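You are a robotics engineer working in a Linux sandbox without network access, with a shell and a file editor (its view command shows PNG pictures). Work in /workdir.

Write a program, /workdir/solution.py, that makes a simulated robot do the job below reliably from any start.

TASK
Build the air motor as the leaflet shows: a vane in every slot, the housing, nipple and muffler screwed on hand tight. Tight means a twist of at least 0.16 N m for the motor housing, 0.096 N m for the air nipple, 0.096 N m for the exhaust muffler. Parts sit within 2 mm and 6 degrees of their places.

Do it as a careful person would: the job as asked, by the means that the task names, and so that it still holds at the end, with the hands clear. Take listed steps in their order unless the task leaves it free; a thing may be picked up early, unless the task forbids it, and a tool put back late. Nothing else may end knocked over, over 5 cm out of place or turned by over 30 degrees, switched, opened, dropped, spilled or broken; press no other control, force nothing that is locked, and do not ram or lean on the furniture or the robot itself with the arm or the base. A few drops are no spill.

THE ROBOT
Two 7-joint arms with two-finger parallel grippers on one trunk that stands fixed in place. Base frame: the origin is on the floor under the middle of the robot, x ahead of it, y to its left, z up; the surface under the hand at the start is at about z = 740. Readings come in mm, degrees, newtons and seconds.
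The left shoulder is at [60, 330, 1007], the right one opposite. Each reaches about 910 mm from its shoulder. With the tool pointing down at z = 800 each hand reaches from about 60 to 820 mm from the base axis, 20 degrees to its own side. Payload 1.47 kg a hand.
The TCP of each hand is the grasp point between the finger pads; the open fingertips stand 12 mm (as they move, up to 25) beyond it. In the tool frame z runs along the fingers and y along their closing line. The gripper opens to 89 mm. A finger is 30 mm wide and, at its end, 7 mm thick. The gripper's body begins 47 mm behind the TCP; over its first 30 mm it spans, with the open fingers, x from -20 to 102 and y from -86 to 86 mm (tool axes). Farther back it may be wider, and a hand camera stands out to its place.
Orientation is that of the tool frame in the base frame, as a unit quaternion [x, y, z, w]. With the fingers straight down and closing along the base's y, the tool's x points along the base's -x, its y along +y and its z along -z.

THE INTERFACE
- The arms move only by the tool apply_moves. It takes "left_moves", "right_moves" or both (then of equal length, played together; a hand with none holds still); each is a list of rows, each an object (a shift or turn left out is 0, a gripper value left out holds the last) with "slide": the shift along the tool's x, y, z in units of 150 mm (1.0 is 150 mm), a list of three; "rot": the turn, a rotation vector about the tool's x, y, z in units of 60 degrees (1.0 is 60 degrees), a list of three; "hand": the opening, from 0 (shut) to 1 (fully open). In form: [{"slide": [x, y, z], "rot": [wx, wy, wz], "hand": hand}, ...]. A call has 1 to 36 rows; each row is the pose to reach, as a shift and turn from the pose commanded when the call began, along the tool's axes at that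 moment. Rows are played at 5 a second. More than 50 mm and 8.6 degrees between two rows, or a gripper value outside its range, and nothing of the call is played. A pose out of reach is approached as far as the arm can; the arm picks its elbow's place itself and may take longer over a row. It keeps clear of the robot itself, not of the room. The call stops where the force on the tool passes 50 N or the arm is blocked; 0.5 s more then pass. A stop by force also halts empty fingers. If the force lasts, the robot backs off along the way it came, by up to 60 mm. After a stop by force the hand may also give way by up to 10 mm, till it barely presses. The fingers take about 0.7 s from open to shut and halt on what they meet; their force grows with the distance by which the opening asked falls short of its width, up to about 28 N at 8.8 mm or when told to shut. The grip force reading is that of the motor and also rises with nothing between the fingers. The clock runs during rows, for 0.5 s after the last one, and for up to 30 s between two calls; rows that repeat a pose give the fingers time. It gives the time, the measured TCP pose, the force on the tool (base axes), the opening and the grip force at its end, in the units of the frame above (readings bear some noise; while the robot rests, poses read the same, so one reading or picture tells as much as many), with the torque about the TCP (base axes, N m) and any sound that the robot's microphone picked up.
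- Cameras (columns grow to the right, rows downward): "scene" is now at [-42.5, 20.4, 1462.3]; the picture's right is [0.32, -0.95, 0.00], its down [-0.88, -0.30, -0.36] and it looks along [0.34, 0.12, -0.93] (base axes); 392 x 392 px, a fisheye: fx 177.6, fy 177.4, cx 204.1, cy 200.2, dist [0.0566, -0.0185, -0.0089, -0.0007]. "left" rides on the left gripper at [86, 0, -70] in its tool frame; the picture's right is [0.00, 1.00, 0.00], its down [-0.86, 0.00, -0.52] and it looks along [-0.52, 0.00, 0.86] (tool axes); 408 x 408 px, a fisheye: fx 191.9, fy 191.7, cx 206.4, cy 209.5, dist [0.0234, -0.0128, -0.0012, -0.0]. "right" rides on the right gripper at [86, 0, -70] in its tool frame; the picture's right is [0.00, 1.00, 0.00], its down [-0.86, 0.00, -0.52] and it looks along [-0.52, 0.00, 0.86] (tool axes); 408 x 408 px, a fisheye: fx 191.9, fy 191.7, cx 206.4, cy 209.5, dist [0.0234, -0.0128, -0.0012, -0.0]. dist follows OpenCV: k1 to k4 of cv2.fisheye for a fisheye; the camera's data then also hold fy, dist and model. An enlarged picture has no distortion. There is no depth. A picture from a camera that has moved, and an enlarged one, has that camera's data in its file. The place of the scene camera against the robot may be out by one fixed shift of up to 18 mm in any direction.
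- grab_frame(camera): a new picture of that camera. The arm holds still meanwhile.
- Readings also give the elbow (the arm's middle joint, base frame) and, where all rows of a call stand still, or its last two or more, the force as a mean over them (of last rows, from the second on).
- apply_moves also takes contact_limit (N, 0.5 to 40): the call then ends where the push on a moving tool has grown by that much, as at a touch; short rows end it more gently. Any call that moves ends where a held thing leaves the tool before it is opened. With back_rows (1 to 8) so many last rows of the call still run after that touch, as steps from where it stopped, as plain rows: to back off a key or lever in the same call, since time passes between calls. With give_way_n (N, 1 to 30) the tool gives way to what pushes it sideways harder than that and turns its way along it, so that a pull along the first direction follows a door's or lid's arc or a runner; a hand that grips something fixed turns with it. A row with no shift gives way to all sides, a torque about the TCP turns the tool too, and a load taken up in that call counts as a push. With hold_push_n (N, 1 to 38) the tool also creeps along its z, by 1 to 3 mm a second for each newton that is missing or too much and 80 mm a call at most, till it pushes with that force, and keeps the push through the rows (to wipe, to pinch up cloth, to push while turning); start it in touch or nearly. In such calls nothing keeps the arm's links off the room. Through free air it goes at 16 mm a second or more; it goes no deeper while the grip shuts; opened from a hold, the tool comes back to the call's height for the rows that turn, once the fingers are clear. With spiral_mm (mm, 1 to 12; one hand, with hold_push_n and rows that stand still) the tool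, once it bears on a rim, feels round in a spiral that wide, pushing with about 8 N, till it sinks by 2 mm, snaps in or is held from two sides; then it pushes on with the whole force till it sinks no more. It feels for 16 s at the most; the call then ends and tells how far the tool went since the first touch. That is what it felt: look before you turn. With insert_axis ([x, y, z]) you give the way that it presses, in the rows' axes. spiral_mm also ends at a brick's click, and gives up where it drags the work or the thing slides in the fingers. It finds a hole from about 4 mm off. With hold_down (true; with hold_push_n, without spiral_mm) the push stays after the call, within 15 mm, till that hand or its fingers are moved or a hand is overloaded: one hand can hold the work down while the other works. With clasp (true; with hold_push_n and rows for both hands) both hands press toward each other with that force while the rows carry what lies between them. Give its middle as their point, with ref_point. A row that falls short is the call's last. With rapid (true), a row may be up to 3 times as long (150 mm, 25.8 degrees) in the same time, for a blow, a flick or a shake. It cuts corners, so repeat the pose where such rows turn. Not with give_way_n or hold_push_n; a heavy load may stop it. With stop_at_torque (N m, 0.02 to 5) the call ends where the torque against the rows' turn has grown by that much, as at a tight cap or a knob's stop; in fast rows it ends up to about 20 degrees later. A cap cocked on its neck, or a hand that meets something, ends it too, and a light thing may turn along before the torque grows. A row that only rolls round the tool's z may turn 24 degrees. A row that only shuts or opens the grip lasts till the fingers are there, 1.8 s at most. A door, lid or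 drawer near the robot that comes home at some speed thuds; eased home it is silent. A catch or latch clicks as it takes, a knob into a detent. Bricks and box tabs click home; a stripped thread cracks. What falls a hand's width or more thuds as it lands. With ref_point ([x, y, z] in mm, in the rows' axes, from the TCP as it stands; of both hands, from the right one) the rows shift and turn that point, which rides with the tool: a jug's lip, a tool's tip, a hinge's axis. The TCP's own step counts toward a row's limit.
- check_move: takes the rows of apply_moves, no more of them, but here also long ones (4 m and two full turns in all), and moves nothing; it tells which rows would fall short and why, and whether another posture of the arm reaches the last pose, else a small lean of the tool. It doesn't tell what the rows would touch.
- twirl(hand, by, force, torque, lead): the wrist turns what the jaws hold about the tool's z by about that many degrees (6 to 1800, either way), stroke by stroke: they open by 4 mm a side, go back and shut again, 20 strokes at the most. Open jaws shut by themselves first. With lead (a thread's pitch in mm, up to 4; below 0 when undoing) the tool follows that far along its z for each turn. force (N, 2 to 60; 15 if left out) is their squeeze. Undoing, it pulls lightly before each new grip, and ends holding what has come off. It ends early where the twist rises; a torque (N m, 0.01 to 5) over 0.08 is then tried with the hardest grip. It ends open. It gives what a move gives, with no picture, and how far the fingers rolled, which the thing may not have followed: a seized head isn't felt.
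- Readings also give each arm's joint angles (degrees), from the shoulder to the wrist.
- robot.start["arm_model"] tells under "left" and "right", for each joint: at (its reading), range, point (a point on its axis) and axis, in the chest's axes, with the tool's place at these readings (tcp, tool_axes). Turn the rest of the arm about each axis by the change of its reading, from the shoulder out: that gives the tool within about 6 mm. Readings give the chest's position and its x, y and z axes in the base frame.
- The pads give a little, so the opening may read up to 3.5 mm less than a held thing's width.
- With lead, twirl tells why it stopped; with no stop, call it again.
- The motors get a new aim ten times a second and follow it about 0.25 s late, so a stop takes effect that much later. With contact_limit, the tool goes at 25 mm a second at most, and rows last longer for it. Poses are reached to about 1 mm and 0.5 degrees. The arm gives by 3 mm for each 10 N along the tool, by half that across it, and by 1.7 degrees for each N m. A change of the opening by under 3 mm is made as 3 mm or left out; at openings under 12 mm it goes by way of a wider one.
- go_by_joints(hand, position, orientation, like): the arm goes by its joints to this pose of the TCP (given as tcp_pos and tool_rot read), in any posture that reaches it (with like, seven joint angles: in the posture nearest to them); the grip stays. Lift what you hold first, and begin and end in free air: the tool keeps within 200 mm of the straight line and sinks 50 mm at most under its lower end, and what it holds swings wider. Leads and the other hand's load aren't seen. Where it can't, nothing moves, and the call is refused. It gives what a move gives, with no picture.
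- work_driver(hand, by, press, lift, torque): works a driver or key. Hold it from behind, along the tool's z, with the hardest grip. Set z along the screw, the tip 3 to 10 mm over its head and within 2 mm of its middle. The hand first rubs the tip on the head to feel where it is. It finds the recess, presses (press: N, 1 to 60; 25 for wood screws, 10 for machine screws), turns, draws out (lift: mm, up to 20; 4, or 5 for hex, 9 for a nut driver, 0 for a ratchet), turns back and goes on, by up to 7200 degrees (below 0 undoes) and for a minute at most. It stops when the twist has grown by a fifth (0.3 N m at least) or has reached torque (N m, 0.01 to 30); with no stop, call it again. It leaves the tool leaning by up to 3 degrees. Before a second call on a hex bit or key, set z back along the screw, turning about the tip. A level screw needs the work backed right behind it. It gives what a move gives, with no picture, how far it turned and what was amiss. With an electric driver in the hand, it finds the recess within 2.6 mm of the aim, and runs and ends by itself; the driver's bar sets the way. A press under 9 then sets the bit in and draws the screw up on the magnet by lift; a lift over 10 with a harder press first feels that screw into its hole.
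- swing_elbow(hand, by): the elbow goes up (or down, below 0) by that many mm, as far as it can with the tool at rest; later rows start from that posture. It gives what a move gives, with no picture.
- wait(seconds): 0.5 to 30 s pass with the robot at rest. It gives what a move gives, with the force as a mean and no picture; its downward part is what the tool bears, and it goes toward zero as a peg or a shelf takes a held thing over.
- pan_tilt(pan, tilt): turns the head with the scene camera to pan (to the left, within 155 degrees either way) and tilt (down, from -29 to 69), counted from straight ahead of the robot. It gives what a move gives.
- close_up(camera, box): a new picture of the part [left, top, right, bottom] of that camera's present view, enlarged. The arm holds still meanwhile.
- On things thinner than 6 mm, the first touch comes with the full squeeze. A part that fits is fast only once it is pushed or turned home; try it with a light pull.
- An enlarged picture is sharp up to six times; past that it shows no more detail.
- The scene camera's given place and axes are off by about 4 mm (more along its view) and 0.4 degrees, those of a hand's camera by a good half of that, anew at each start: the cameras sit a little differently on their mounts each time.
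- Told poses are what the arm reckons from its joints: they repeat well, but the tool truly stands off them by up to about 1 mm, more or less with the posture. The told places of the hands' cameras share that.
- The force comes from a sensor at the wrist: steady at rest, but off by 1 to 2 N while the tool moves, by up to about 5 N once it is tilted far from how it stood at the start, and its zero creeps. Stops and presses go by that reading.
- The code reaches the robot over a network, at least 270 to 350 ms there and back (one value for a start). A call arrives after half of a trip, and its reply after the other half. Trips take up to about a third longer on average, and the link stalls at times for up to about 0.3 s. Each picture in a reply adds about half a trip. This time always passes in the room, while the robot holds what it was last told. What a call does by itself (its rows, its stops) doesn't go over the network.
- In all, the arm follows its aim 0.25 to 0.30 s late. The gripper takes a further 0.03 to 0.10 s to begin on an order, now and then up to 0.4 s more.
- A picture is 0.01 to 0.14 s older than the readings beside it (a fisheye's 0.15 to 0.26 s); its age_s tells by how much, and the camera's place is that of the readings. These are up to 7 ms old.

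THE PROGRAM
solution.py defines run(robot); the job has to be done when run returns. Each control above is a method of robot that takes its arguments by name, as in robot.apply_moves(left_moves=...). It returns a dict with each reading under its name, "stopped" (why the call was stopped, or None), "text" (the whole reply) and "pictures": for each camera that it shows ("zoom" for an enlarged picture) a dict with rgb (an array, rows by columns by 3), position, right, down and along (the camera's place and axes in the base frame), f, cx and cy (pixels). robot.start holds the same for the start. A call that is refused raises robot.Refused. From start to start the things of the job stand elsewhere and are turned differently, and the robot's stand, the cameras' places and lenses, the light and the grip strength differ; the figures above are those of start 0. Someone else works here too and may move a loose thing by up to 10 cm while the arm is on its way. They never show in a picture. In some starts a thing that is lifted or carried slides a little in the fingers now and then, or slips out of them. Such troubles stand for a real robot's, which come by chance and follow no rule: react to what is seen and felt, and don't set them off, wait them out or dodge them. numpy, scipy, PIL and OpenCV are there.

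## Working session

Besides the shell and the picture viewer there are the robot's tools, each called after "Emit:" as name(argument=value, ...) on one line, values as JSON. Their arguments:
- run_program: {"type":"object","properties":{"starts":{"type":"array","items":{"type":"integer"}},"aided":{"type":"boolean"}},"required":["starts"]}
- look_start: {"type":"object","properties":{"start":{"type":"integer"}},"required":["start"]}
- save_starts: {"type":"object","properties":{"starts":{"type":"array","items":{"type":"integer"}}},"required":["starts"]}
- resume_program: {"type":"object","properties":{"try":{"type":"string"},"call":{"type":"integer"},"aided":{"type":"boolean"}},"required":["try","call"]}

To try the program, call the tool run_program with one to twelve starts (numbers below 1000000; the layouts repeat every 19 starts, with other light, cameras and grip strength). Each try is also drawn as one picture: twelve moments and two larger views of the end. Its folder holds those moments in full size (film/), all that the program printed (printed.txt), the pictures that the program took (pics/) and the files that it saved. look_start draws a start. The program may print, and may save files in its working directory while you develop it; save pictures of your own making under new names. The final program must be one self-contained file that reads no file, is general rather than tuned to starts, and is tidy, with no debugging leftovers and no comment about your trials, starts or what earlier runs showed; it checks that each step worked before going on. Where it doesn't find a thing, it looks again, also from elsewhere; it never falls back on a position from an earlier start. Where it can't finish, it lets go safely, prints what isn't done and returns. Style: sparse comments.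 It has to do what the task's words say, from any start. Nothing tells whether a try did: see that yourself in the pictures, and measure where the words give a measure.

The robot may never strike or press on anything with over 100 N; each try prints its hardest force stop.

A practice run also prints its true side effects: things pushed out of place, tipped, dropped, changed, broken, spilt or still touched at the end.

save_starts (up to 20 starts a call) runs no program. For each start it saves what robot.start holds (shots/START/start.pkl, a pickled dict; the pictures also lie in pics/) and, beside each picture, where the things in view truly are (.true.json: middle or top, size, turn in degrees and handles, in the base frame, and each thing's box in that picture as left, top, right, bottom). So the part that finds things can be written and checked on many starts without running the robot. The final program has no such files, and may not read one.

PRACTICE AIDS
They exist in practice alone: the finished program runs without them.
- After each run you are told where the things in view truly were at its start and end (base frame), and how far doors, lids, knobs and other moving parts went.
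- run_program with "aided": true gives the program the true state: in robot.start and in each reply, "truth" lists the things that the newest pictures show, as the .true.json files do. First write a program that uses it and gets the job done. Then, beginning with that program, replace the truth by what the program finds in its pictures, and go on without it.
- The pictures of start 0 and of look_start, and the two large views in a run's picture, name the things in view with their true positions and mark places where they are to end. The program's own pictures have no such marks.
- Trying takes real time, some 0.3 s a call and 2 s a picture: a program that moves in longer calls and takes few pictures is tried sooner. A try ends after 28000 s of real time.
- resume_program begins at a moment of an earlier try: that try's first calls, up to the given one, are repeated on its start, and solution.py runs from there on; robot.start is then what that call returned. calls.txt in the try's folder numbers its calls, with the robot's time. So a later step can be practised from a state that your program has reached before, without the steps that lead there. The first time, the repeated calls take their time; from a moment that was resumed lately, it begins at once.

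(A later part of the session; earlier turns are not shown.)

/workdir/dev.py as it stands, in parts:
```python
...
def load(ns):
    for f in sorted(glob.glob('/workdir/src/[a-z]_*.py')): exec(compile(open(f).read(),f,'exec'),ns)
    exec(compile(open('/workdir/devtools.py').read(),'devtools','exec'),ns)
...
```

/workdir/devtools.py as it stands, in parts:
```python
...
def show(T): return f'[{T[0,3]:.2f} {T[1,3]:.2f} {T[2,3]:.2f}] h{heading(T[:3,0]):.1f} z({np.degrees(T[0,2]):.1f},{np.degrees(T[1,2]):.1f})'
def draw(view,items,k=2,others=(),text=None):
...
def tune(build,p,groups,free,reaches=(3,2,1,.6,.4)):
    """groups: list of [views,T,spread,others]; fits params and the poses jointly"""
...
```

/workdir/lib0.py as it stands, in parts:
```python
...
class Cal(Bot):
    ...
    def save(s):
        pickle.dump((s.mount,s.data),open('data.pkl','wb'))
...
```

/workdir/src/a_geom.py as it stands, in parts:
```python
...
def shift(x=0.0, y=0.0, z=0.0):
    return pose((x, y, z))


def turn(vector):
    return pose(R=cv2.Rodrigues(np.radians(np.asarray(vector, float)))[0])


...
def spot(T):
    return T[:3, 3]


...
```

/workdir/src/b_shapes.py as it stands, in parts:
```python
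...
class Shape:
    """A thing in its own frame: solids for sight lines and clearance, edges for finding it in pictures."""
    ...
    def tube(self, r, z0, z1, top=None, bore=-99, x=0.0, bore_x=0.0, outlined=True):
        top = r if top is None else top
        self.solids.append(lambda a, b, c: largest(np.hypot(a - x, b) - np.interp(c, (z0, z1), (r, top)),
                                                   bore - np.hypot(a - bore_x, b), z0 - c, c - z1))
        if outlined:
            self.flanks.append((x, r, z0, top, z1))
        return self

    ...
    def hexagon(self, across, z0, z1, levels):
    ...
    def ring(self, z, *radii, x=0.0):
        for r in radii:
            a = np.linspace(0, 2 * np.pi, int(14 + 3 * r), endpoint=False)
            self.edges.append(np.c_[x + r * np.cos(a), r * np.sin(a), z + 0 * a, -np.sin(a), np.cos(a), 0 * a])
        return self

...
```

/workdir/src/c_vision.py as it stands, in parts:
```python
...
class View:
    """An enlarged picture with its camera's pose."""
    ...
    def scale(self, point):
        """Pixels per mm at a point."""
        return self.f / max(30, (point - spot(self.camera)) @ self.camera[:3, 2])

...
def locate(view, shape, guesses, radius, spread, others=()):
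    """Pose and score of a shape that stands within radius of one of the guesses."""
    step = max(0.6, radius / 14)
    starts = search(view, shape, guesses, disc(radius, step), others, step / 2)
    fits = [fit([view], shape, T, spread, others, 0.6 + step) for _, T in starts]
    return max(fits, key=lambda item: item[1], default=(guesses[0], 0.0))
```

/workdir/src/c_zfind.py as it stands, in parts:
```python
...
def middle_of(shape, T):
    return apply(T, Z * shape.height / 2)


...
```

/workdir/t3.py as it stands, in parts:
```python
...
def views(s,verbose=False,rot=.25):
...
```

```bash
cd /workdir && cat src/f_plan.py src/g_hands.py; cat solution.py; cat dev.py devrun.py fake.py; cat t8.py par.sh
```

```text
# ---------------------------------------------------------------- choosing a hand and a grasp

Grasp = namedtuple('Grasp', 'tool width opening cost')
Plan = namedtuple('Plan', 'arm grasp goal')

# Upright parts: the height of the fingertips on the part, its width there, and the opening to come down with.
HOLDS = {BEARING: (3.5, 26, 36), LINER: (16, 57.7, 70), ROTOR: (54, 9.9, 24), VANE: (27.5, 3, 14),
         PLATE: (7.5, 34, 46), HOUSING: (41, 64.7, 78)}
FITTINGS = (NIPPLE, MUFFLER)
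LEANS = {0: 0, 15: 8, -15: 8, 30: 20, -30: 20}


def pinch(point, width, spin, pitch=0.0, along=0.0):
    """Tool pose that has a point between the pads, 5 mm behind their tips and at the given tool x."""
    return pose(point) @ aim(spin, pitch) @ shift(x=-along, z=5 - tip(width))


def upright_grasps(shape):
    level, width, opening = HOLDS[shape]
    for spin, (pitch, cost) in product(range(0, 360, 180 if shape is VANE else 15), LEANS.items()):
        along = -9 if shape is VANE else 9 * np.sign(pitch) * (shape in (BEARING, PLATE))
        yield Grasp(pinch(Z * (level + 5), width, spin, pitch, along), width, opening, cost)


def lying_grasps(shape, T, bench):
    """Grasps of a lying fitting by its round top, leaning so that it can be stood up, and by its hexagon."""
    up, top = heading(T[2, :3]), 11.3 if shape is NIPPLE else 14.5
    tools = []
    for (lean, cost), k in product({30: 0, 37: 0, 45: 2, 53: 5, 60: 8}.items(), (-1, 1)):
        level = 18.5 + 3.5 / math.cos(math.radians(lean)) + (21 - top) * math.tan(math.radians(lean))
        tools.append((pinch(Z * level, top, up + 90 + 90 * k, k * lean, -11.5 * k), top, cost))
    tools += [(pinch(Z * z, 19, up + 90 + 90 * k, k * 90), 19, -5) for z, k in product((15, 24, 6), (-1, 1))]
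    for tool, width, cost in tools:
        hand = hand_points(round(width))
        lowest = apply(T @ tool, hand[hand[:, 2] > 0])[:, 2].min()
        yield Grasp(inv(T) @ shift(z=bench + 1.5 - lowest) @ T @ tool, width, 28, cost)


class Planner:
    """Rates tool poses for the things as they stand now."""

    def __init__(self, cell, *skip):
        self.cell, self.others, self.memory = cell, cell.others(*skip), {}

    def remember(self, rate, tool, detail):
        key = rate.__name__, (np.round(tool * [20, 20, 20, 2]) + 0.0).tobytes(), detail
        if key not in self.memory:
            self.memory[key] = rate(tool, detail)
        return self.memory[key]

    def tightness(self, tool, opening):
        gaps, floor = self.cell.clearance([shift(z=z) @ tool for z in (0, 7, 25, 55, 85)], opening, self.others)
        return 40 / gaps[1:].min() if min(gaps.min(), floor[0]) > 0.7 else math.inf

    def reaches(self, tool, arm):
        return all(arm.chain.slack(shift(z=z) @ tool) > 6 for z in (0, 55))

    def best(self, options):
        """The cheapest of the options (cost, [(tool, opening), ...], result) that some arm can work through."""
        rated = []
        for cost, stops, result in options:
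            for tool, opening in stops:
                cost += self.remember(self.tightness, tool, opening) if cost < math.inf else 0
            if cost < math.inf:
                cost += abs(wrap(yaw_of(stops[0][0]) - yaw_of(stops[-1][0]))) / 90
                rated += [(cost + sum(arm.stretch(tool) for tool, _ in stops) / 80, arm, stops, result)
                          for arm in self.cell.arms]
        for _, arm, stops, result in sorted(rated, key=lambda item: item[0]):
            if all(self.remember(self.reaches, tool, arm) for tool, _ in stops):
                return arm, result
        return None, None

    def carry(self, shape, start, goals):
        """A plan to take a shape from a pose to one of the goals (pose, cost), or None."""
        lying = shape in FITTINGS and tilt(start) > 45
        grasps = lying_grasps(shape, start, self.cell.bench) if lying else upright_grasps(shape)
        arm, choice = self.best((grasp.cost + cost, [(start @ grasp.tool, grasp.opening), (goal @ grasp.tool, grasp.width + 8)],
                                 (grasp, goal)) for grasp in grasps for goal, cost in goals)
        return arm and Plan(arm, *choice)


# ---------------------------------------------------------------- picking and placing

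class Handling(Cell):
    def pick(self, part, plan):
        arm, grasp, before = plan.arm, plan.grasp, part.frame
        tool = before @ grasp.tool
        top = apply(before, [(0, 0, 0), (0, 0, part.shape.height)])[:, 2].max()
        rise = max(40, top + 25 - apply(tool, Z * tip(grasp.opening))[2])
        self.travel(arm, shift(z=rise) @ tool, grasp.opening)
        if not self.see(arm, part, 12, (3, 3, 0.6, 1, 1, 1) if part.shape is VANE else None):
            raise Trouble(f'the {part.shape.name} is not where it was')
        k = 0 if tilt(before) < 10 else 2
        spin = heading(part.frame[:3, k]) - heading(before[:3, k])
        tool = pose(part.middle) @ turn(Z * spin) @ pose(-middle_of(part.shape, before)) @ tool
        near = shift(z=rise - 15) @ tool
        arm.move(near, rest=1)
        arm.settle(near, 0.5)
        rows = arm.route(near, shift(z=5) @ tool, 5) + arm.route(shift(z=5) @ tool, tool, 1.7) + [tool]
        arm.play(rows, contact_limit=4)
        note('down', arm, tool)
        if spot(arm.tool)[2] - spot(tool)[2] > 3:
            raise Trouble(f'the fingers came down on something by the {part.shape.name}')
        arm.settle(tool, 0.4, 2, contact_limit=4)
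        width = arm.grip(0)
        note('grip', arm, tool, width)
        if not max(0.4, grasp.width - 5) < width < grasp.width + 2:
            raise Trouble(f'the fingers missed the {part.shape.name}')
        self.take(arm, part)
        arm.go(arm.route(arm.tool, shift(z=20) @ arm.tool, 5))

    def take(self, arm, part):
        """Notes that the fingers hold a part; they have pushed it to their middle and squared it up."""
        local = inv(arm.tool) @ part.frame
        middle = middle_of(part.shape, local)
        square = turn(np.degrees(np.cross(local[:3, 2], unit(local[:3, 2] * [1, 0, 1]))))
        part.put(arm.tool @ pose(middle * [1, 0, 1]) @ square @ pose(-middle) @ local, arm)

    def align(self, arm, part, base, place, within=0.25):
        """Brings the held part to a place on the base, going by what the camera sees of both."""
        for _ in range(3):
            if not self.see(arm, base, 6, (6, 6, 2, 0.3, 0.3, 8), [turn(Z * a) for a in (0, -7, 7, -15, 15)]):
                raise Trouble(f'the {base.shape.name} is not where it was')
            goal = base.frame @ place @ inv(part.local)
            error = norm(spot(inv(base.frame @ place) @ part.frame)[:2])
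            note('align', arm, goal, error)
            if error < within:
                return
            arm.settle(goal, within)
            if error < 1.0:
                return

    def lower(self, arm, part, base, place, heights, limit=4):
        """Lowers the held part along the base's z, slowly at the given heights; gives the height reached."""
        z, rows = spot(inv(base.frame) @ part.frame)[2], []
        while z > heights[-1]:
            z = max(heights[-1], z - np.clip(min(z - h for h in heights if z > h - 3) / 2, 1, 5))
            rows.append(base.frame @ shift(z=z) @ place @ inv(part.local))
        arm.play(rows + rows[-1:], contact_limit=limit)
        note('lower', arm, rows[-1], spot(inv(base.frame) @ part.frame))
        return spot(inv(base.frame) @ part.frame)[2]

    def release(self, arm, part, T, carrier=None, rise=45):
        arm.grip(max(arm.opening + 10, 13))
        part.put(T, carrier)
        arm.go(arm.route(arm.tool, shift(z=rise) @ arm.tool, 8) + [shift(z=rise) @ arm.tool] * 2)
import sys; sys.path.insert(0,'/workdir')
import dev; dev.load_run(globals())
def run(robot):
    c=begin(robot,Handling,'015_start8/state439.pkl')
    try:
        H=c.the(HOUSING); M=c.the(MANIFOLD); M.put(shift(519.5,30.5,740.2)@turn(Z*77)); H.local=shift(z=22.6)@turn(Z*heading(H.local[:3,0]))
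        def rd(*a): log(*a,'F',arm.read('ft_force'),'T',arm.read('ft_torque'),'o',arm.opening,arm.read('grasp_force'),f'yaw {yaw_of(arm.tool):.1f}',spot(arm.tool),(c.link.reading['stopped'] or '')[:60],c.link.reading['text'].split('\n')[-1][:100] if 'head pan' not in c.link.reading['text'].split('\n')[-1] else '')
        c.the(NIPPLE).put(shift(358.3,-123.5,748.5)@turn(Z*-52)@turn(X*90)@shift(z=-22))
        for sh,k in((NIPPLE,1),(MUFFLER,-1)):
            part=c.the(sh)
            plan=Planner(c,part).carry(sh,part.frame,[(M.frame@shift(k*PORT_X,0,17)@S,0) for S in spins(360,15)]); arm=plan.arm
            log('plan',sh.name,arm.side,show(part.frame@plan.grasp.tool),show(plan.goal@plan.grasp.tool))
            place=inv(M.frame)@plan.goal; place[2,3]=0
            c.pick(part,plan)
            c.travel(arm,M.frame@shift(z=50)@place@inv(part.local))
            c.see_held(arm,part)
            c.align(arm,part,M,shift(z=50)@place,1)
            arm.move(M.frame@shift(z=27)@place@inv(part.local),step=10,rest=2)
            c.align(arm,part,M,shift(z=27)@place)
            z=c.lower(arm,part,M,place,[22,19,16],3); save_state(c,'lowered')
            c.see_held(arm,part)
            c.release(arm,part,M.frame@shift(z=z)@place,M)
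            c.see(arm,M); c.see(arm,part,2,(2,2,2,5,5,8)); save_state(c,sh.name)
    except Exception: traceback.print_exc(file=sys.stdout)
    finish()
"""development helpers: load src pieces into a namespace, draw fits"""
import glob,pickle,sys,os
def source():
    return ''.join(open(f).read() for f in sorted(glob.glob('/workdir/src/[a-z]_*.py')))
def load(ns):
    for f in sorted(glob.glob('/workdir/src/[a-z]_*.py')): exec(compile(open(f).read(),f,'exec'),ns)
    exec(compile(open('/workdir/devtools.py').read(),'devtools','exec'),ns)
def load_run(ns):
    load(ns); exec(compile(open('/workdir/devrun.py').read(),'devrun','exec'),ns)
"""logging, state saving and resuming for practice runs (exec'd into the program's namespace)"""
import time,traceback
class Counting:
    def __init__(s,robot,n=0): s._r,s.n=robot,n; s.start=robot.start; s.Refused=robot.Refused
    def __getattr__(s,k):
        f=getattr(s._r,k)
        def g(**a): s.n+=1; return f(**a)
        return g
DEV={}
def log(*a): print(f"[{DEV['robot'].n} {DEV['cell'].link.reading['t']:.0f}s]",*a,flush=True)
def note(kind,*a):
    if kind in('see','held','confirm'):
        view,thing,T,score,others=a; n=DEV['robot'].n
        d=spot(T)-spot(thing.frame); r=turn_of(T@inv(thing.frame))
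        if kind=='held': R=thing.carrier.tool[:3,:3]; d=(middle_of(thing.shape,T)-thing.middle)@R; r=r@R
        if kind=='see' and thing.carrier: d=spot(inv(thing.carrier.frame)@T)
        log(kind,thing.shape.name,f'{score:.2f}',show(T),'d',d,'r',r.round(1))
        Image.fromarray(draw(view,[(thing.shape,T)],2,others,f'{n} {kind} {thing.shape.name} {score:.2f}')).save(f'o{n:03d}.jpg',quality=88)
        DEV.setdefault('views',[]).append((n,kind,thing.shape.name,dump(view),thing.frame,T,[(s.name,S) for s,S in others],[(x.tool,x.opening) for x in DEV['cell'].arms]))
    elif kind in('down','grip','align','lower'):
        arm,goal=a[:2]; st=DEV['cell'].link.reading.get('stopped')
        log(kind,'off',spot(arm.tool)-spot(goal),turn_of(arm.tool@inv(goal)).round(1),'F',arm.read('ft_force'),*[np.round(x,2) for x in a[2:]],st or '')
    else: log(kind,*a)
def shape_names(): return {id(v):k for k,v in globals().items() if isinstance(v,Shape)}
def save_state(cell,tag=''):
    N=shape_names(); n=DEV['robot'].n; objs=cell.things+cell.arms
    st=dict(n=n,bench=cell.bench,start=DEV['start'],things=[(N[id(t.shape)],t.local,objs.index(t.carrier) if t.carrier else None,{k:v for k,v in vars(t).items() if k not in('shape','local','carrier')}) for t in cell.things],mounts=[a.mount for a in cell.arms])
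    pickle.dump(st,open(f'state{n}.pkl','wb')); log('STATE',tag)
def begin(robot,cls,resume=None):
    st=pickle.load(open('/workdir/runs/'+resume,'rb')) if resume else None
    R=Counting(robot,st['n'] if st else 0); now=robot.start
    if st: R.start=st['start']
    DEV.update(robot=R,start={k:v for k,v in R.start.items() if k!='truth'}); cell=DEV['cell']=cls(R)
    if st:
        cell.link.reading=now; cell.bench=st['bench']
        cell.things=[Thing(globals()[n],L) for n,L,_,_ in st['things']]; objs=cell.things+cell.arms
        for t,(_,_,c,extra) in zip(cell.things,st['things']): t.carrier=objs[c] if c is not None else None; vars(t).update(extra)
        for a,m in zip(cell.arms,st['mounts']): a.mount=m; a.calibrated=True
    return cell
def finish(): pickle.dump(DEV.get('views',[]),open('views.pkl','wb'))
"""offline cell built from the truth"""
import dev; dev.load(globals())
from layouts import truth
LAY={0:(670,-20),1:(520,-70),2:(620,-20),3:(720,-70),4:(570,130),5:(570,130),6:(570,30),7:(620,130),8:(520,30),9:(620,-70),10:(670,130),11:(570,80),12:(520,-20),13:(620,30),14:(520,80),16:(520,80),15:(620,80),17:(620,-20),18:(670,80)}
ST=dict(enumerate([(150,1),(76,3),(120,-10),(148,2),(82,-8),(69,6),(136,-16),(138,-1),(102,6),(152,-10),(124,1),(144,3),(121,-7),(101,-10),(94,8),(146,-2),(96,8),(85,0),(138,-6)]))
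class R: pass
def cell_of(s,cls=None):
    r=R(); r.start=pickle.load(open(f'/workdir/shots/{s}/start.pkl','rb')); c=(cls or Cell)(r); x,y=LAY[s]
    c.things=[Thing(MANIFOLD,shift(x,y,740)@turn(Z*90)),Thing(LEAFLET,shift(x+ST[s][0],y+240,740)@turn(Z*ST[s][1])),Thing(LEAFLET_BACK,shift(x+106,y-240,740))]
    for rack,T in((VANE_RACK,shift(x-110,y+245,740)),(BEARING_RACK,shift(x+10,y-255.5,740))):
        c.things+=[Thing(rack,T)]+[Thing(sh,T@p) for sh,p in RACK_PLACES[rack]]
    N={'motor housing':HOUSING,'end plate':PLATE,'cylinder liner':LINER,'exhaust muffler':MUFFLER,'slotted rotor':ROTOR,'air nipple':NIPPLE}
    for t in truth(s):
        sh=N.get(t['name'])
        if sh and not c.all(sh):
            if t['tilt']<5: T=shift(*t['centre'][:2],740)@turn(Z*(t['yaw']+180))
            else: T=shift(*t['centre'][:2],740+(37.6 if sh is ROTOR else 8.5))@turn(Z*t['yaw'])@turn(X*t['tilt'])@shift(z=-sh.height/2)
            c.things.append(Thing(sh,T))
    return c
from fake import *
import sys,time
def pitch_of(T): return np.degrees(np.arcsin(-T[2,0]))
for s in map(int,sys.argv[1:]):
    c=cell_of(s); M=c.the(MANIFOLD); o=f'{s}:'; t=time.time()
    def do(part,seat,goals,skip=()):
        global o
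        p=Planner(c,part,*skip).carry(part.shape,part.frame,[(M.frame@g,k) for g,k in goals])
        if p: a,b=part.frame@p.grasp.tool,p.goal@p.grasp.tool; o+=f' {part.shape.name[:3]} {p.arm.side[0]}{yaw_of(a):.0f}>{yaw_of(b):.0f}/{pitch_of(b):.0f}'
        else: o+=f' {part.shape.name[:3]} NONE'
        part.put(M.frame@seat if seat is not None else p.goal@shift(z=34.2-(p.goal[2,3]-740)) if p else shift(),M); return p
    sp=lambda T:[(T@S,0) for S in spins(360,15)]
    B=c.all(BEARING)
    do(B[0],shift(z=26),sp(shift(z=32))); do(c.the(LINER),shift(z=34),[(shift(z=34),0)]); do(c.the(ROTOR),shift(z=26.6)@turn(Z*30),sp(shift(z=26.6)))
    slots=[30+60*k for k in range(6)]
    for v in c.all(VANE):
        p=do(v,None,[(turn(Z*a)@shift(x=14.7,z=34.2+d)@turn(Z*f),(d-16)/2) for a in slots for d in(16,20,25) for f in(0,180)])
        if p: h=heading(v.local[:3,3]); slots=[a for a in slots if abs(wrap(a-h))>10]
    do(c.the(PLATE),shift(z=70),[(shift(z=70),0)]); do(B[1],shift(z=76),sp(shift(z=82.2))); do(c.the(HOUSING),shift(z=22),sp(shift(z=30)))
    for sh,k in((NIPPLE,1),(MUFFLER,-1)): do(c.the(sh),shift(k*PORT_X,0,13),sp(shift(k*PORT_X,0,19)))
    print(o,f'{time.time()-t:.0f}s',flush=True)
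#!/bin/bash
export OMP_NUM_THREADS=1 OPENBLAS_NUM_THREADS=1
python3 $1 0 1 2 3 4 5 6 7 8 > /tmp/a.txt 2>&1 &
python3 $1 9 10 11 12 13 14 15 16 17 18 > /tmp/b.txt 2>&1; wait; cat /tmp/a.txt /tmp/b.txt
```

```bash
cd /workdir; cat devtools.py; ls runs runs/017*; cat mont.py layouts.py
```

```text
import pickle
from PIL import Image
np.set_printoptions(precision=2,suppress=True,linewidth=200)
def show(T): return f'[{T[0,3]:.2f} {T[1,3]:.2f} {T[2,3]:.2f}] h{heading(T[:3,0]):.1f} z({np.degrees(T[0,2]):.1f},{np.degrees(T[1,2]):.1f})'
def draw(view,items,k=2,others=(),text=None):
    im=cv2.resize(view.rgb,None,fx=k,fy=k,interpolation=cv2.INTER_CUBIC)
    for i,(shape,T) in enumerate(items):
        rows=view.edges(shape,T,[o for j,o in enumerate(items) if j!=i]+list(others))
        if not len(rows): continue
        P,uv,n=view.trace(rows,T); off,ok=view.nearest_edges(uv,n,2)
        for p,o,e in zip(uv,ok,off):
            cv2.circle(im,tuple(((p+.5)*k*16-8).astype(int).tolist()),14,(0,255,0) if o and abs(e)<1 else (255,0,255),-1,cv2.LINE_AA,4)
    if text: cv2.putText(im,text,(4,12*k),0,.4*k,(255,255,0),1,cv2.LINE_AA)
    return im
def dump(view): return (dict(rgb=view.rgb,f=view.f,cx=view.centre[0],cy=view.centre[1]),view.camera)
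def tune(build,p,groups,free,reaches=(3,2,1,.6,.4)):
    """groups: list of [views,T,spread,others]; fits params and the poses jointly"""
    from scipy.optimize import least_squares
    p=dict(p)
    for reach in reaches:
        M=[]; s=build(p)
        for gi,g in enumerate(groups):
            for v in g[0]:
                eye=apply(inv(g[1]),spot(v.camera)); allr=s.outline(eye); vis=v.edges(s,g[1],g[3])
                keep={r.tobytes() for r in vis}; idx=np.array([i for i,r in enumerate(allr) if r.tobytes() in keep],int)
                if len(idx)<5: continue
                P,uv,n=v.trace(allr[idx],g[1]); w=max(2,reach*v.scale(spot(g[1]))); off,ok=v.nearest_edges(uv,n,w)
                base=allr[idx][ok][:,:3]; dP=[]
                for k in free:
                    for h in(1e-4,-1e-4):
                        o=build({**p,k:p[k]+h}).outline(eye)
                        if len(o)==len(allr): break
                    dP.append((o[idx][ok][:,:3]-base)/h)
                M.append((gi,v,base,np.array(dP).reshape(len(free),-1,3),(uv+n*off[:,None])[ok],n[ok],w/3))
        def poses(x): return [pose(spot(g[1])+d[:3],(turn(d[3:])@g[1])[:3,:3]) for g,d in zip(groups,x[len(free):].reshape(-1,6))]
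        def res(x):
            T=poses(x); o=[]
            for gi,v,base,dP,e,n,w in M:
                r=((v.project(apply(T[gi],base+np.tensordot(x[:len(free)],dP,1)))-e)*n).sum(1)
                o.append(np.sign(r)*w*np.sqrt(np.log1p((r/w)**2)))
            return np.concatenate(o+[x[:len(free)]/3]+[3*d/np.array(g[2]) for g,d in zip(groups,x[len(free):].reshape(-1,6))])
        x=least_squares(res,np.zeros(len(free)+6*len(groups)),max_nfev=10).x
        for k,d in zip(free,x): p[k]+=d
        for g,T in zip(groups,poses(x)): g[1]=T
    print({k:round(float(v),2) for k,v in p.items()})
    return p
def note(*a,**k): pass
runs:
002_start1
003_start1
004_start1
005_start1
006_start1
007_start1
008_start0
008_start1
008_start10
008_start11
008_start2
008_start3
008_start4
008_start5
008_start6
008_start7
008_start8
008_start9
009_start12
009_start13
009_start14
009_start15
009_start16
009_start17
009_start18
010_start8
011_start8
012_start8
013_start8
014_start8
015_start8
016_start8
017_start8

runs/017_start8:
calls.txt
film
film.png
o443.jpg
pics
printed.txt
solution.py
views.pkl
import sys
from PIL import Image, ImageDraw
def mont(files,out='/workdir/pics/v.png',cols=4,size=408,rot=0):
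    rows=(len(files)+cols-1)//cols
    W=Image.new('RGB',(size*cols,size*rows))
    for i,f in enumerate(files):
        im=(Image.open(f) if isinstance(f,str) else Image.fromarray(f)).convert('RGB').rotate(rot)
        k=size/max(im.size); im=im.resize((int(im.size[0]*k),int(im.size[1]*k)),Image.LANCZOS)
        if isinstance(f,str): ImageDraw.Draw(im).text((2,2),f.split('/')[-1],fill=(255,255,0))
        W.paste(im,(size*(i%cols),size*(i//cols)))
    W.save(out)
if __name__=='__main__':
    a=sys.argv[1:]; kw={}
    while '=' in a[0]:
        k,v=a.pop(0).split('='); kw[k]=v if k=='out' else int(v)
    mont(a,**kw)
import json,glob,pickle
def truth(s):
    T={}
    for f in glob.glob(f'shots/{s}/pics/*.true.json'):
        for t in json.load(open(f))['things']:
            T[(t['name'],tuple(t['centre']))]=t
    return sorted(T.values(),key=lambda t:(t['name'],t['centre']))
if __name__=='__main__':
  for s in range(19):
    d=pickle.load(open(f'shots/{s}/start.pkl','rb'))
    print('==',s,d['left_tcp_pos'],d['right_tcp_pos'],d['head pan, tilt'],d['chest position'])
    for t in truth(s):
        print('  ',t['name'],t['centre'],t['size'],t['yaw'],t['tilt'],t['foot_top_z'],{k:v for k,v in t.items() if k not in('name','centre','size','yaw','tilt','foot_top_z','box')} or '')
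```

```bash
cd /workdir && cat runs/017_start8/printed.txt runs/016_start8/printed.txt; cat t9.py; python3 layouts.py | grep -E "==|nipple|muffler|manifold"
```

```text
[439 716s] plan nipple left [344.68 -134.14 767.70] h38.0 z(36.1,28.2) [520.34 108.05 796.49] h137.0 z(25.2,-23.5)
[443 732s] see nipple 0.38 [375.60 -109.47 747.83] h-52.2 z(-45.2,-35.1) d [-0.04  0.48 -0.67] r [-1.6  1.5 -0.2]
Traceback (most recent call last):
  File "solution.py", line 14, in run
    c.pick(part,plan)
    ~~~~~~^^^^^^^^^^^
  File "/workdir/src/g_hands.py", line 13, in pick
    raise Trouble(f'the {part.shape.name} is not where it was')
<run_path>.Trouble: the nipple is not where it was
[439 716s] plan nipple left [350.51 -129.59 768.89] h38.0 z(31.9,24.9) [523.58 112.24 791.09] h122.0 z(21.5,-34.4)
[443 732s] see nipple 0.46 [375.42 -109.17 748.84] h-52.3 z(-45.3,-35.0) d [-0.22  0.79  0.34] r [ 0.4 -0.7 -0.3]
[445 736s] down off [-0.18  0.05  0.  ] [-0.1  0.1  0.1] F [0.5 0.1 0.3] 
[446 737s] grip off [ 0.02 -0.85  1.9 ] [-0.2 -0.1  0. ] F [ 0.2 -0.7  3.5] 12.0 
Traceback (most recent call last):
  File "solution.py", line 14, in run
    c.pick(part,plan)
    ~~~~~~^^^^^^^^^^^
  File "/workdir/src/g_hands.py", line 29, in pick
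    raise Trouble(f'the fingers missed the {part.shape.name}')
<run_path>.Trouble: the fingers missed the nipple
import dev; dev.load(globals())
from mont import mont
V={v[0]:v for v in pickle.load(open('runs/010_start8/views.pkl','rb'))}
ims=[]
for n in (41,47,53):
    v=View(*V[n][3]); T0=shift(358.5,-123,748.5)@turn(Z*-52)@turn(X*90)@shift(z=-22.25)
    T,sc=locate(v,NIPPLE,[T0],5,(9,9,.7,2,2,8)); print(n,sc,show(T),middle_of(NIPPLE,T))
    c=v.project(middle_of(NIPPLE,T)).astype(int)
    for im in(cv2.resize(v.rgb,None,fx=4,fy=4,interpolation=cv2.INTER_CUBIC),draw(v,[(NIPPLE,T)],4)):
        ims.append(np.ascontiguousarray(im[4*c[1]-320:4*c[1]+320,4*c[0]-320:4*c[0]+320]))
mont(ims[::2]+ims[1::2],cols=3,size=560)
== 0 [443.6, 132.6, 1030.0] [431.0, -168.9, 1051.0] [18.9, 68.8] [0.0, 0.0, 1007.0]
   air nipple [545.0, -195.0, 748.0] [20.0, 17.0, 44.0] 137.0 90 [740.0, 757.0] 
   exhaust muffler [571.0, -130.0, 748.0] [20.0, 17.0, 42.0] -61.0 96 [738.0, 759.0] 
   motor manifold [670.0, -20.0, 777.0] [164.0, 66.0, 75.0] -90.0 0 [740.0, 815.0] 
== 1 [449.1, 110.1, 1022.5] [420.9, -258.4, 1038.1] [-16.1, 55.1] [-0.1, 0.1, 1007.0]
   air nipple [436.0, -85.0, 748.0] [20.0, 17.0, 44.0] 57.0 90 [740.0, 757.0] 
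   exhaust muffler [484.0, -347.0, 748.0] [20.0, 17.0, 42.0] 143.0 96 [738.0, 759.0] 
   motor manifold [520.0, -70.0, 777.0] [164.0, 66.0, 75.0] -90.0 0 [740.0, 815.0] 
== 2 [420.1, 194.6, 1043.4] [406.4, -219.8, 1074.9] [-2.4, 51.8] [-0.2, -0.1, 1007.0]
   air nipple [582.0, -253.0, 748.0] [20.0, 17.0, 44.0] -35.0 90 [740.0, 757.0] 
   exhaust muffler [486.0, -225.0, 748.0] [20.0, 17.0, 42.0] -12.0 96 [738.0, 759.0] 
   motor manifold [620.0, -20.0, 777.0] [164.0, 66.0, 75.0] -90.0 0 [740.0, 815.0] 
== 3 [364.0, 142.8, 1082.9] [399.1, -234.4, 1087.9] [10.3, 59.8] [0.2, 0.2, 1007.1]
   air nipple [755.0, -181.0, 750.0] [20.0, 17.0, 44.0] -97.0 90 [738.0, 761.0] 
   exhaust muffler [631.0, -191.0, 748.0] [20.0, 17.0, 42.0] 71.0 96 [738.0, 759.0] 
== 4 [364.8, 284.9, 1092.8] [449.3, -110.0, 1004.7] [12.8, 54.5] [-0.0, -0.1, 1007.1]
   air nipple [397.0, -305.0, 748.0] [20.0, 17.0, 44.0] 28.0 90 [740.0, 757.0] 
   exhaust muffler [427.0, 1.0, 748.0] [20.0, 17.0, 42.0] -96.0 96 [738.0, 759.0] 
   motor manifold [570.0, 130.0, 777.0] [164.0, 66.0, 75.0] -90.0 0 [740.0, 815.0] 
== 5 [360.4, 290.4, 1092.5] [449.8, -107.9, 1031.0] [5.0, 50.2] [-0.1, -0.2, 1006.8]
   air nipple [410.0, -141.0, 748.0] [20.0, 17.0, 44.0] 177.0 90 [740.0, 757.0] 
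   exhaust muffler [488.0, -83.0, 748.0] [20.0, 17.0, 42.0] 1.0 96 [738.0, 759.0] 
   motor manifold [570.0, 130.0, 777.0] [164.0, 66.0, 75.0] -90.0 0 [740.0, 815.0] 
== 6 [460.4, 229.5, 1015.9] [412.9, -209.0, 1084.6] [-2.1, 60.3] [-0.1, 0.2, 1007.1]
   air nipple [485.0, -38.0, 748.0] [20.0, 17.0, 44.0] -92.0 90 [740.0, 757.0] 
   exhaust muffler [490.0, -262.0, 748.0] [20.0, 17.0, 42.0] -165.0 96 [738.0, 759.0] 
   motor manifold [570.0, 30.0, 777.0] [164.0, 66.0, 75.0] -90.0 0 [740.0, 815.0] 
== 7 [455.7, 325.8, 1013.8] [444.8, -129.7, 1060.2] [7.5, 62.6] [0.0, 0.1, 1006.8]
   air nipple [520.0, 54.0, 748.0] [20.0, 17.0, 44.0] -61.0 90 [740.0, 757.0] 
   exhaust muffler [424.0, 110.0, 748.0] [20.0, 17.0, 42.0] -148.0 96 [738.0, 759.0] 
   motor manifold [620.0, 130.0, 777.0] [164.0, 66.0, 75.0] -90.0 0 [740.0, 815.0] 
== 8 [441.7, 139.7, 995.2] [496.3, -291.9, 995.4] [15.4, 39.2] [-0.1, -0.0, 1007.1]
   air nipple [358.0, -123.0, 748.0] [20.0, 17.0, 44.0] -52.0 90 [740.0, 757.0] 
   exhaust muffler [414.0, -228.0, 748.0] [20.0, 17.0, 42.0] -55.0 96 [738.0, 759.0] 
   motor manifold [520.0, 30.0, 777.0] [164.0, 66.0, 75.0] -90.0 0 [740.0, 815.0] 
== 9 [448.9, 112.0, 1016.1] [380.7, -263.2, 1092.9] [-8.1, 44.4] [0.1, -0.1, 1007.0]
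   air nipple [538.0, -305.0, 748.0] [20.0, 17.0, 44.0] -164.0 90 [740.0, 757.0] 
   exhaust muffler [680.0, -346.0, 748.0] [20.0, 17.0, 42.0] -125.0 96 [738.0, 759.0] 
   motor manifold [620.0, -70.0, 777.0] [164.0, 66.0, 75.0] -90.0 0 [740.0, 815.0] 
== 10 [357.9, 159.2, 1089.2] [429.9, -171.2, 1067.1] [14.4, 56.5] [0.0, -0.1, 1007.0]
   air nipple [603.0, -123.0, 748.0] [20.0, 17.0, 44.0] -63.0 90 [740.0, 757.0] 
   exhaust muffler [581.0, -35.0, 748.0] [20.0, 17.0, 42.0] -51.0 96 [738.0, 759.0] 
== 11 [471.5, 251.4, 1004.1] [486.1, -197.7, 988.6] [-5.1, 53.6] [-0.1, -0.1, 1007.0]
   air nipple [499.0, 30.0, 748.0] [20.0, 17.0, 44.0] -95.0 90 [740.0, 757.0] 
   exhaust muffler [415.0, -99.0, 748.0] [20.0, 17.0, 42.0] 32.0 96 [738.0, 759.0] 
   motor manifold [570.0, 80.0, 777.0] [164.0, 66.0, 75.0] -90.0 0 [740.0, 815.0] 
== 12 [454.0, 89.9, 1052.8] [431.7, -285.7, 1017.7] [3.1, 62.3] [0.0, 0.2, 1007.0]
   air nipple [435.0, -459.0, 748.0] [20.0, 17.0, 44.0] -67.0 90 [740.0, 757.0] 
   exhaust muffler [377.0, -272.0, 748.0] [20.0, 17.0, 42.0] 89.0 96 [738.0, 759.0] 
   motor manifold [520.0, -20.0, 777.0] [164.0, 66.0, 75.0] -90.0 0 [740.0, 815.0] 
== 13 [406.9, 220.5, 1032.3] [433.4, -161.8, 1030.9] [-0.9, 56.4] [0.2, -0.0, 1006.8]
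   air nipple [537.0, -193.0, 748.0] [20.0, 17.0, 44.0] -162.0 90 [740.0, 757.0] 
   exhaust muffler [653.0, -420.0, 748.0] [20.0, 17.0, 42.0] 143.0 96 [738.0, 759.0] 
   motor manifold [620.0, 30.0, 777.0] [164.0, 66.0, 75.0] -90.0 0 [740.0, 815.0] 
== 14 [415.9, 201.9, 1051.7] [449.2, -111.1, 1011.2] [41.9, 68.8] [0.1, -0.1, 1007.2]
   air nipple [381.0, -139.0, 748.0] [20.0, 17.0, 44.0] 6.0 90 [740.0, 757.0] 
   exhaust muffler [390.0, -73.0, 748.0] [20.0, 17.0, 42.0] 122.0 96 [738.0, 759.0] 
   motor manifold [520.0, 80.0, 777.0] [164.0, 66.0, 75.0] -90.0 0 [740.0, 815.0] 
== 15 [463.3, 178.7, 1018.8] [430.6, -168.9, 1070.2] [-0.6, 42.4] [0.1, -0.1, 1007.0]
   air nipple [566.0, -318.0, 748.0] [20.0, 17.0, 44.0] 4.0 90 [740.0, 757.0] 
   exhaust muffler [699.0, -145.0, 748.0] [20.0, 17.0, 42.0] -3.0 96 [738.0, 759.0] 
   motor manifold [620.0, 80.0, 777.0] [164.0, 66.0, 75.0] -90.0 0 [740.0, 815.0] 
== 16 [428.9, 174.1, 1038.6] [412.1, -211.6, 1086.7] [-1.4, 55.4] [0.1, -0.1, 1006.9]
   air nipple [586.0, -268.0, 748.0] [20.0, 17.0, 44.0] -33.0 90 [740.0, 757.0] 
   exhaust muffler [549.0, -347.0, 748.0] [20.0, 17.0, 42.0] 83.0 96 [738.0, 759.0] 
   motor manifold [520.0, 80.0, 777.0] [164.0, 66.0, 75.0] -90.0 0 [740.0, 815.0] 
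== 17 [377.0, 105.7, 1073.4] [497.6, -209.9, 988.1] [3.4, 46.5] [-0.1, -0.2, 1007.2]
   air nipple [503.0, -281.0, 748.0] [20.0, 17.0, 44.0] -169.0 90 [740.0, 757.0] 
   exhaust muffler [417.0, -299.0, 748.0] [20.0, 17.0, 42.0] 52.0 96 [738.0, 759.0] 
   motor manifold [620.0, -20.0, 777.0] [164.0, 66.0, 75.0] -90.0 0 [740.0, 815.0] 
== 18 [447.0, 205.4, 985.6] [445.8, -673.1, 1010.2] [7.7, 39.9] [0.0, -0.0, 1006.9]
   air nipple [541.0, -157.0, 748.0] [20.0, 17.0, 44.0] 110.0 90 [740.0, 757.0] 
   exhaust muffler [692.0, -335.0, 748.0] [20.0, 17.0, 42.0] 153.0 96 [738.0, 759.0] 
   motor manifold [670.0, 80.0, 777.0] [164.0, 66.0, 75.0] -90.0 0 [740.0, 815.0] 
```

View /workdir/runs/017_start8/o443.jpg

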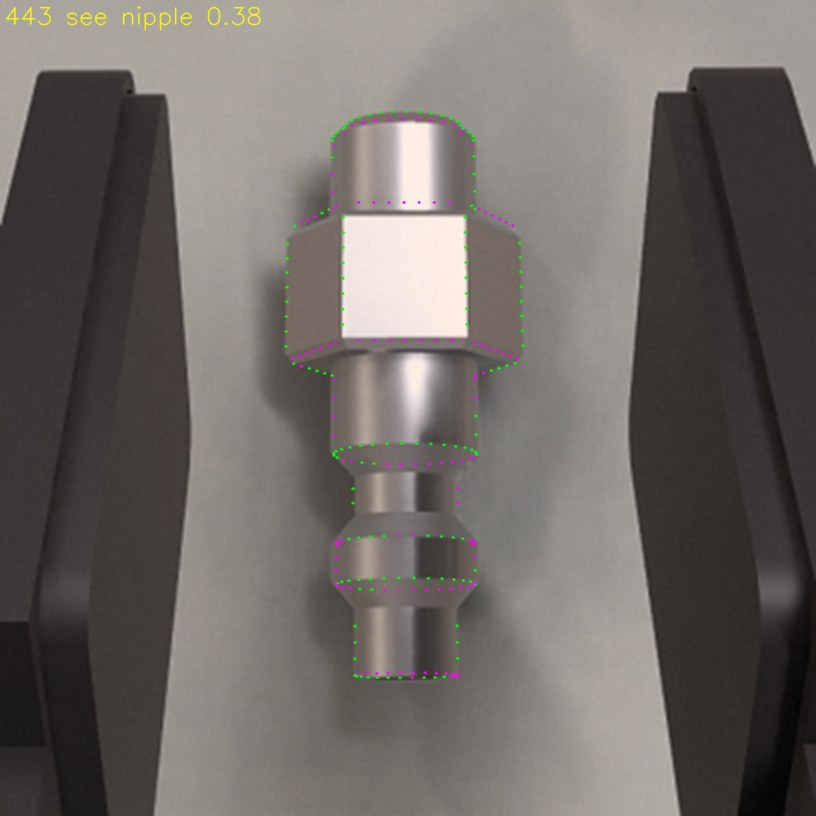

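View /workdir/runs/017_start8/film.png

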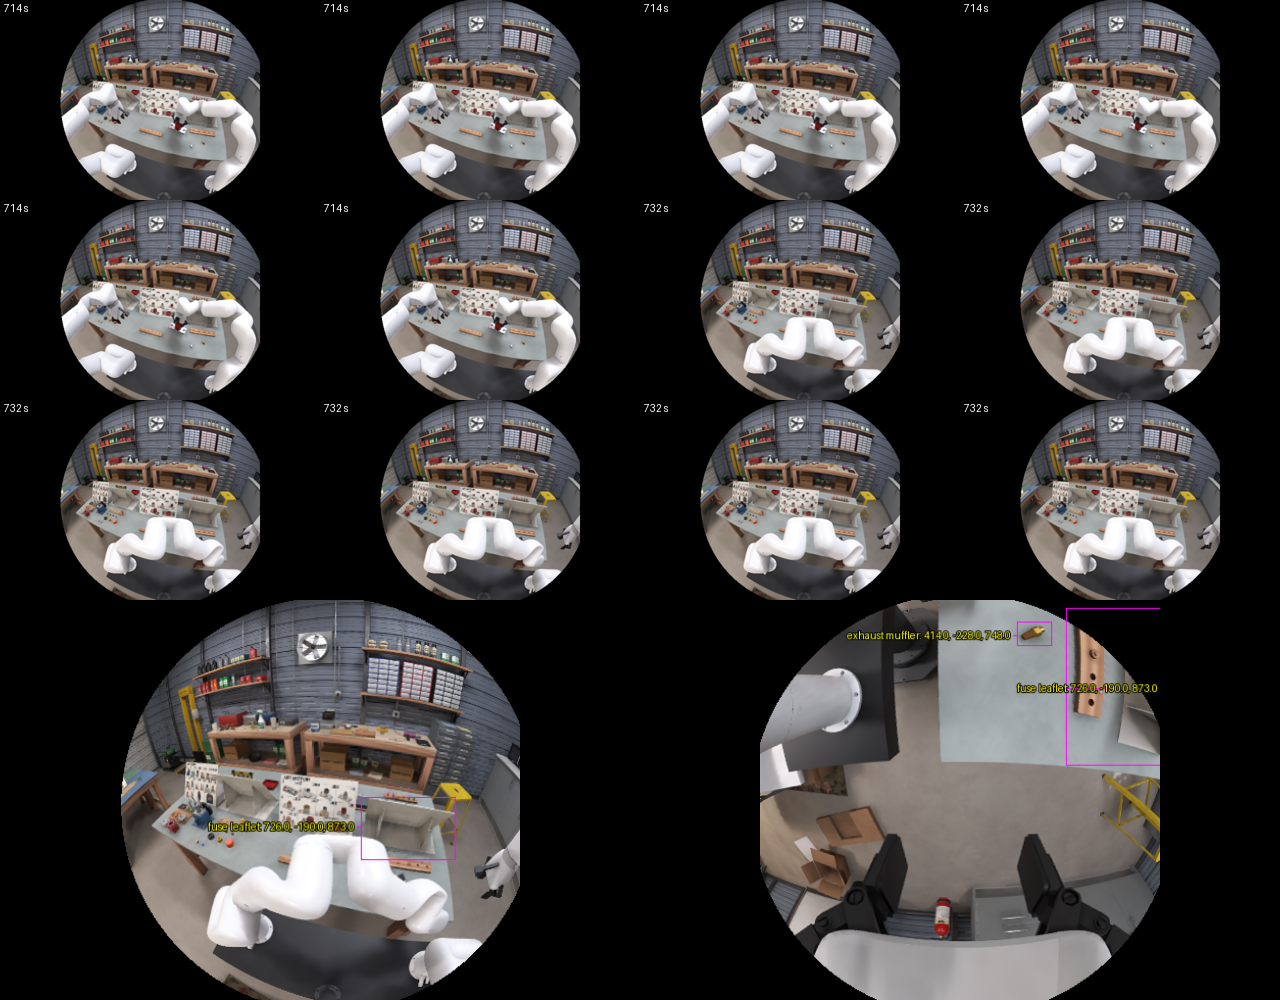

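```bash
cd /workdir && cat > t10.py <<'EOF'
import dev; dev.load(globals())
from mont import mont
V=[v for r in('010','016','017') for v in pickle.load(open(f'runs/{r}_start8/views.pkl','rb')) if v[2]=='nipple']
print([(v[0],v[1]) for v in V])
T0=shift(358.3,-123.2,748.5)@turn(Z*-52)@turn(X*90)@shift(z=-22)
def build(p):
    s=Shape('nipple',44,10,60)
    s.tube(p['rt'],p['t0'],p['h0']-.5).ring(0,p['r0']).ring(p['t0'],p['rt'])
    s.hexagon(p['af'],p['h0'],p['h1'],(p['h0'],p['h1']))
    prof=[(p['rc'],p['h1']+.6),(p['rc'],p['z1']),(p['rn'],p['z2']),(p['rn'],p['z3']),(p['rb'],p['z4']),(p['rb'],p['z5']),(p['re'],p['z6']),(p['re'],p['z7'])]
    for (r0,z0),(r1,z1) in zip(prof,prof[1:]): s.tube(r0,z0,z1,top=r1).ring(z1,r1)
    return s
p=dict(rt=6.1,t0=1,r0=5.1,af=17,h0=9.6,h1=19.6,rc=5.85,z1=27.4,rn=4.2,z2=29,z3=32.3,rb=5.55,z4=34.3,z5=37.4,re=4.05,z6=39.3,z7=44.1)
G=[]
for v in V:
    view=View(*v[3])
    if norm(middle_of(NIPPLE,v[5])-middle_of(NIPPLE,T0))>15: continue
    T,sc=locate(view,build(p),[T0],4,(9,9,.3,1,1,8)); print(v[0],sc,view.scale(spot(T)))
    G.append([[view],T,(9,9,.3,1,1,8),[]])
def Line(a,b,step):
    return line0(a,b,step)
line0=line
G=G[-2:]
try: p=tune(build,p,G,[k for k in p],(.6,.4,.3,.3))
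except Exception as e: print('fail',e)
ims=[]
for g in G:
    v=g[0][0]; s=build(p); T,sc=fit([v],s,g[1],g[2],reach=.6); print(sc,show(T))
    ims.append(draw(v,[(s,T)],3)[200:1100,300:900]); ims.append(cv2.resize(v.rgb,None,fx=3,fy=3,interpolation=cv2.INTER_CUBIC)[200:1100,300:900])
Image.fromarray(np.hstack(ims[:3])).save('pics/v.png')
EOF
python3 t10.py
```

```text
[(14, 'confirm'), (15, 'confirm'), (16, 'confirm'), (24, 'confirm'), (25, 'confirm'), (26, 'confirm'), (35, 'confirm'), (36, 'confirm'), (37, 'confirm'), (41, 'confirm'), (42, 'confirm'), (43, 'confirm'), (47, 'confirm'), (48, 'confirm'), (49, 'confirm'), (53, 'confirm'), (443, 'see'), (443, 'see')]
25 0.48155607416222407 1.1066498388018855
41 0.5595382183872377 3.1119507121436727
47 0.5681419867293864 2.849913707273296
53 0.48974826689120765 3.471106298939607
443 0.4269596586444953 5.9047087122861965
443 0.4340497344045545 5.7812734418098914
{'rt': 6.22, 't0': 1.19, 'r0': 5.1, 'af': 17.09, 'h0': 9.67, 'h1': 19.35, 'rc': 6.03, 'z1': 27.14, 'rn': 4.03, 'z2': 29.12, 'z3': 32.11, 'rb': 5.84, 'z4': 34.1, 'z5': 37.14, 're': 4.04, 'z6': 39.08, 'z7': 44.06}
0.46052547187087084 [375.42 -109.12 748.00] h-52.2 z(-45.2,-35.1)
0.4987962461398405 [375.49 -109.53 748.53] h-52.2 z(-45.3,-35.1)
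```

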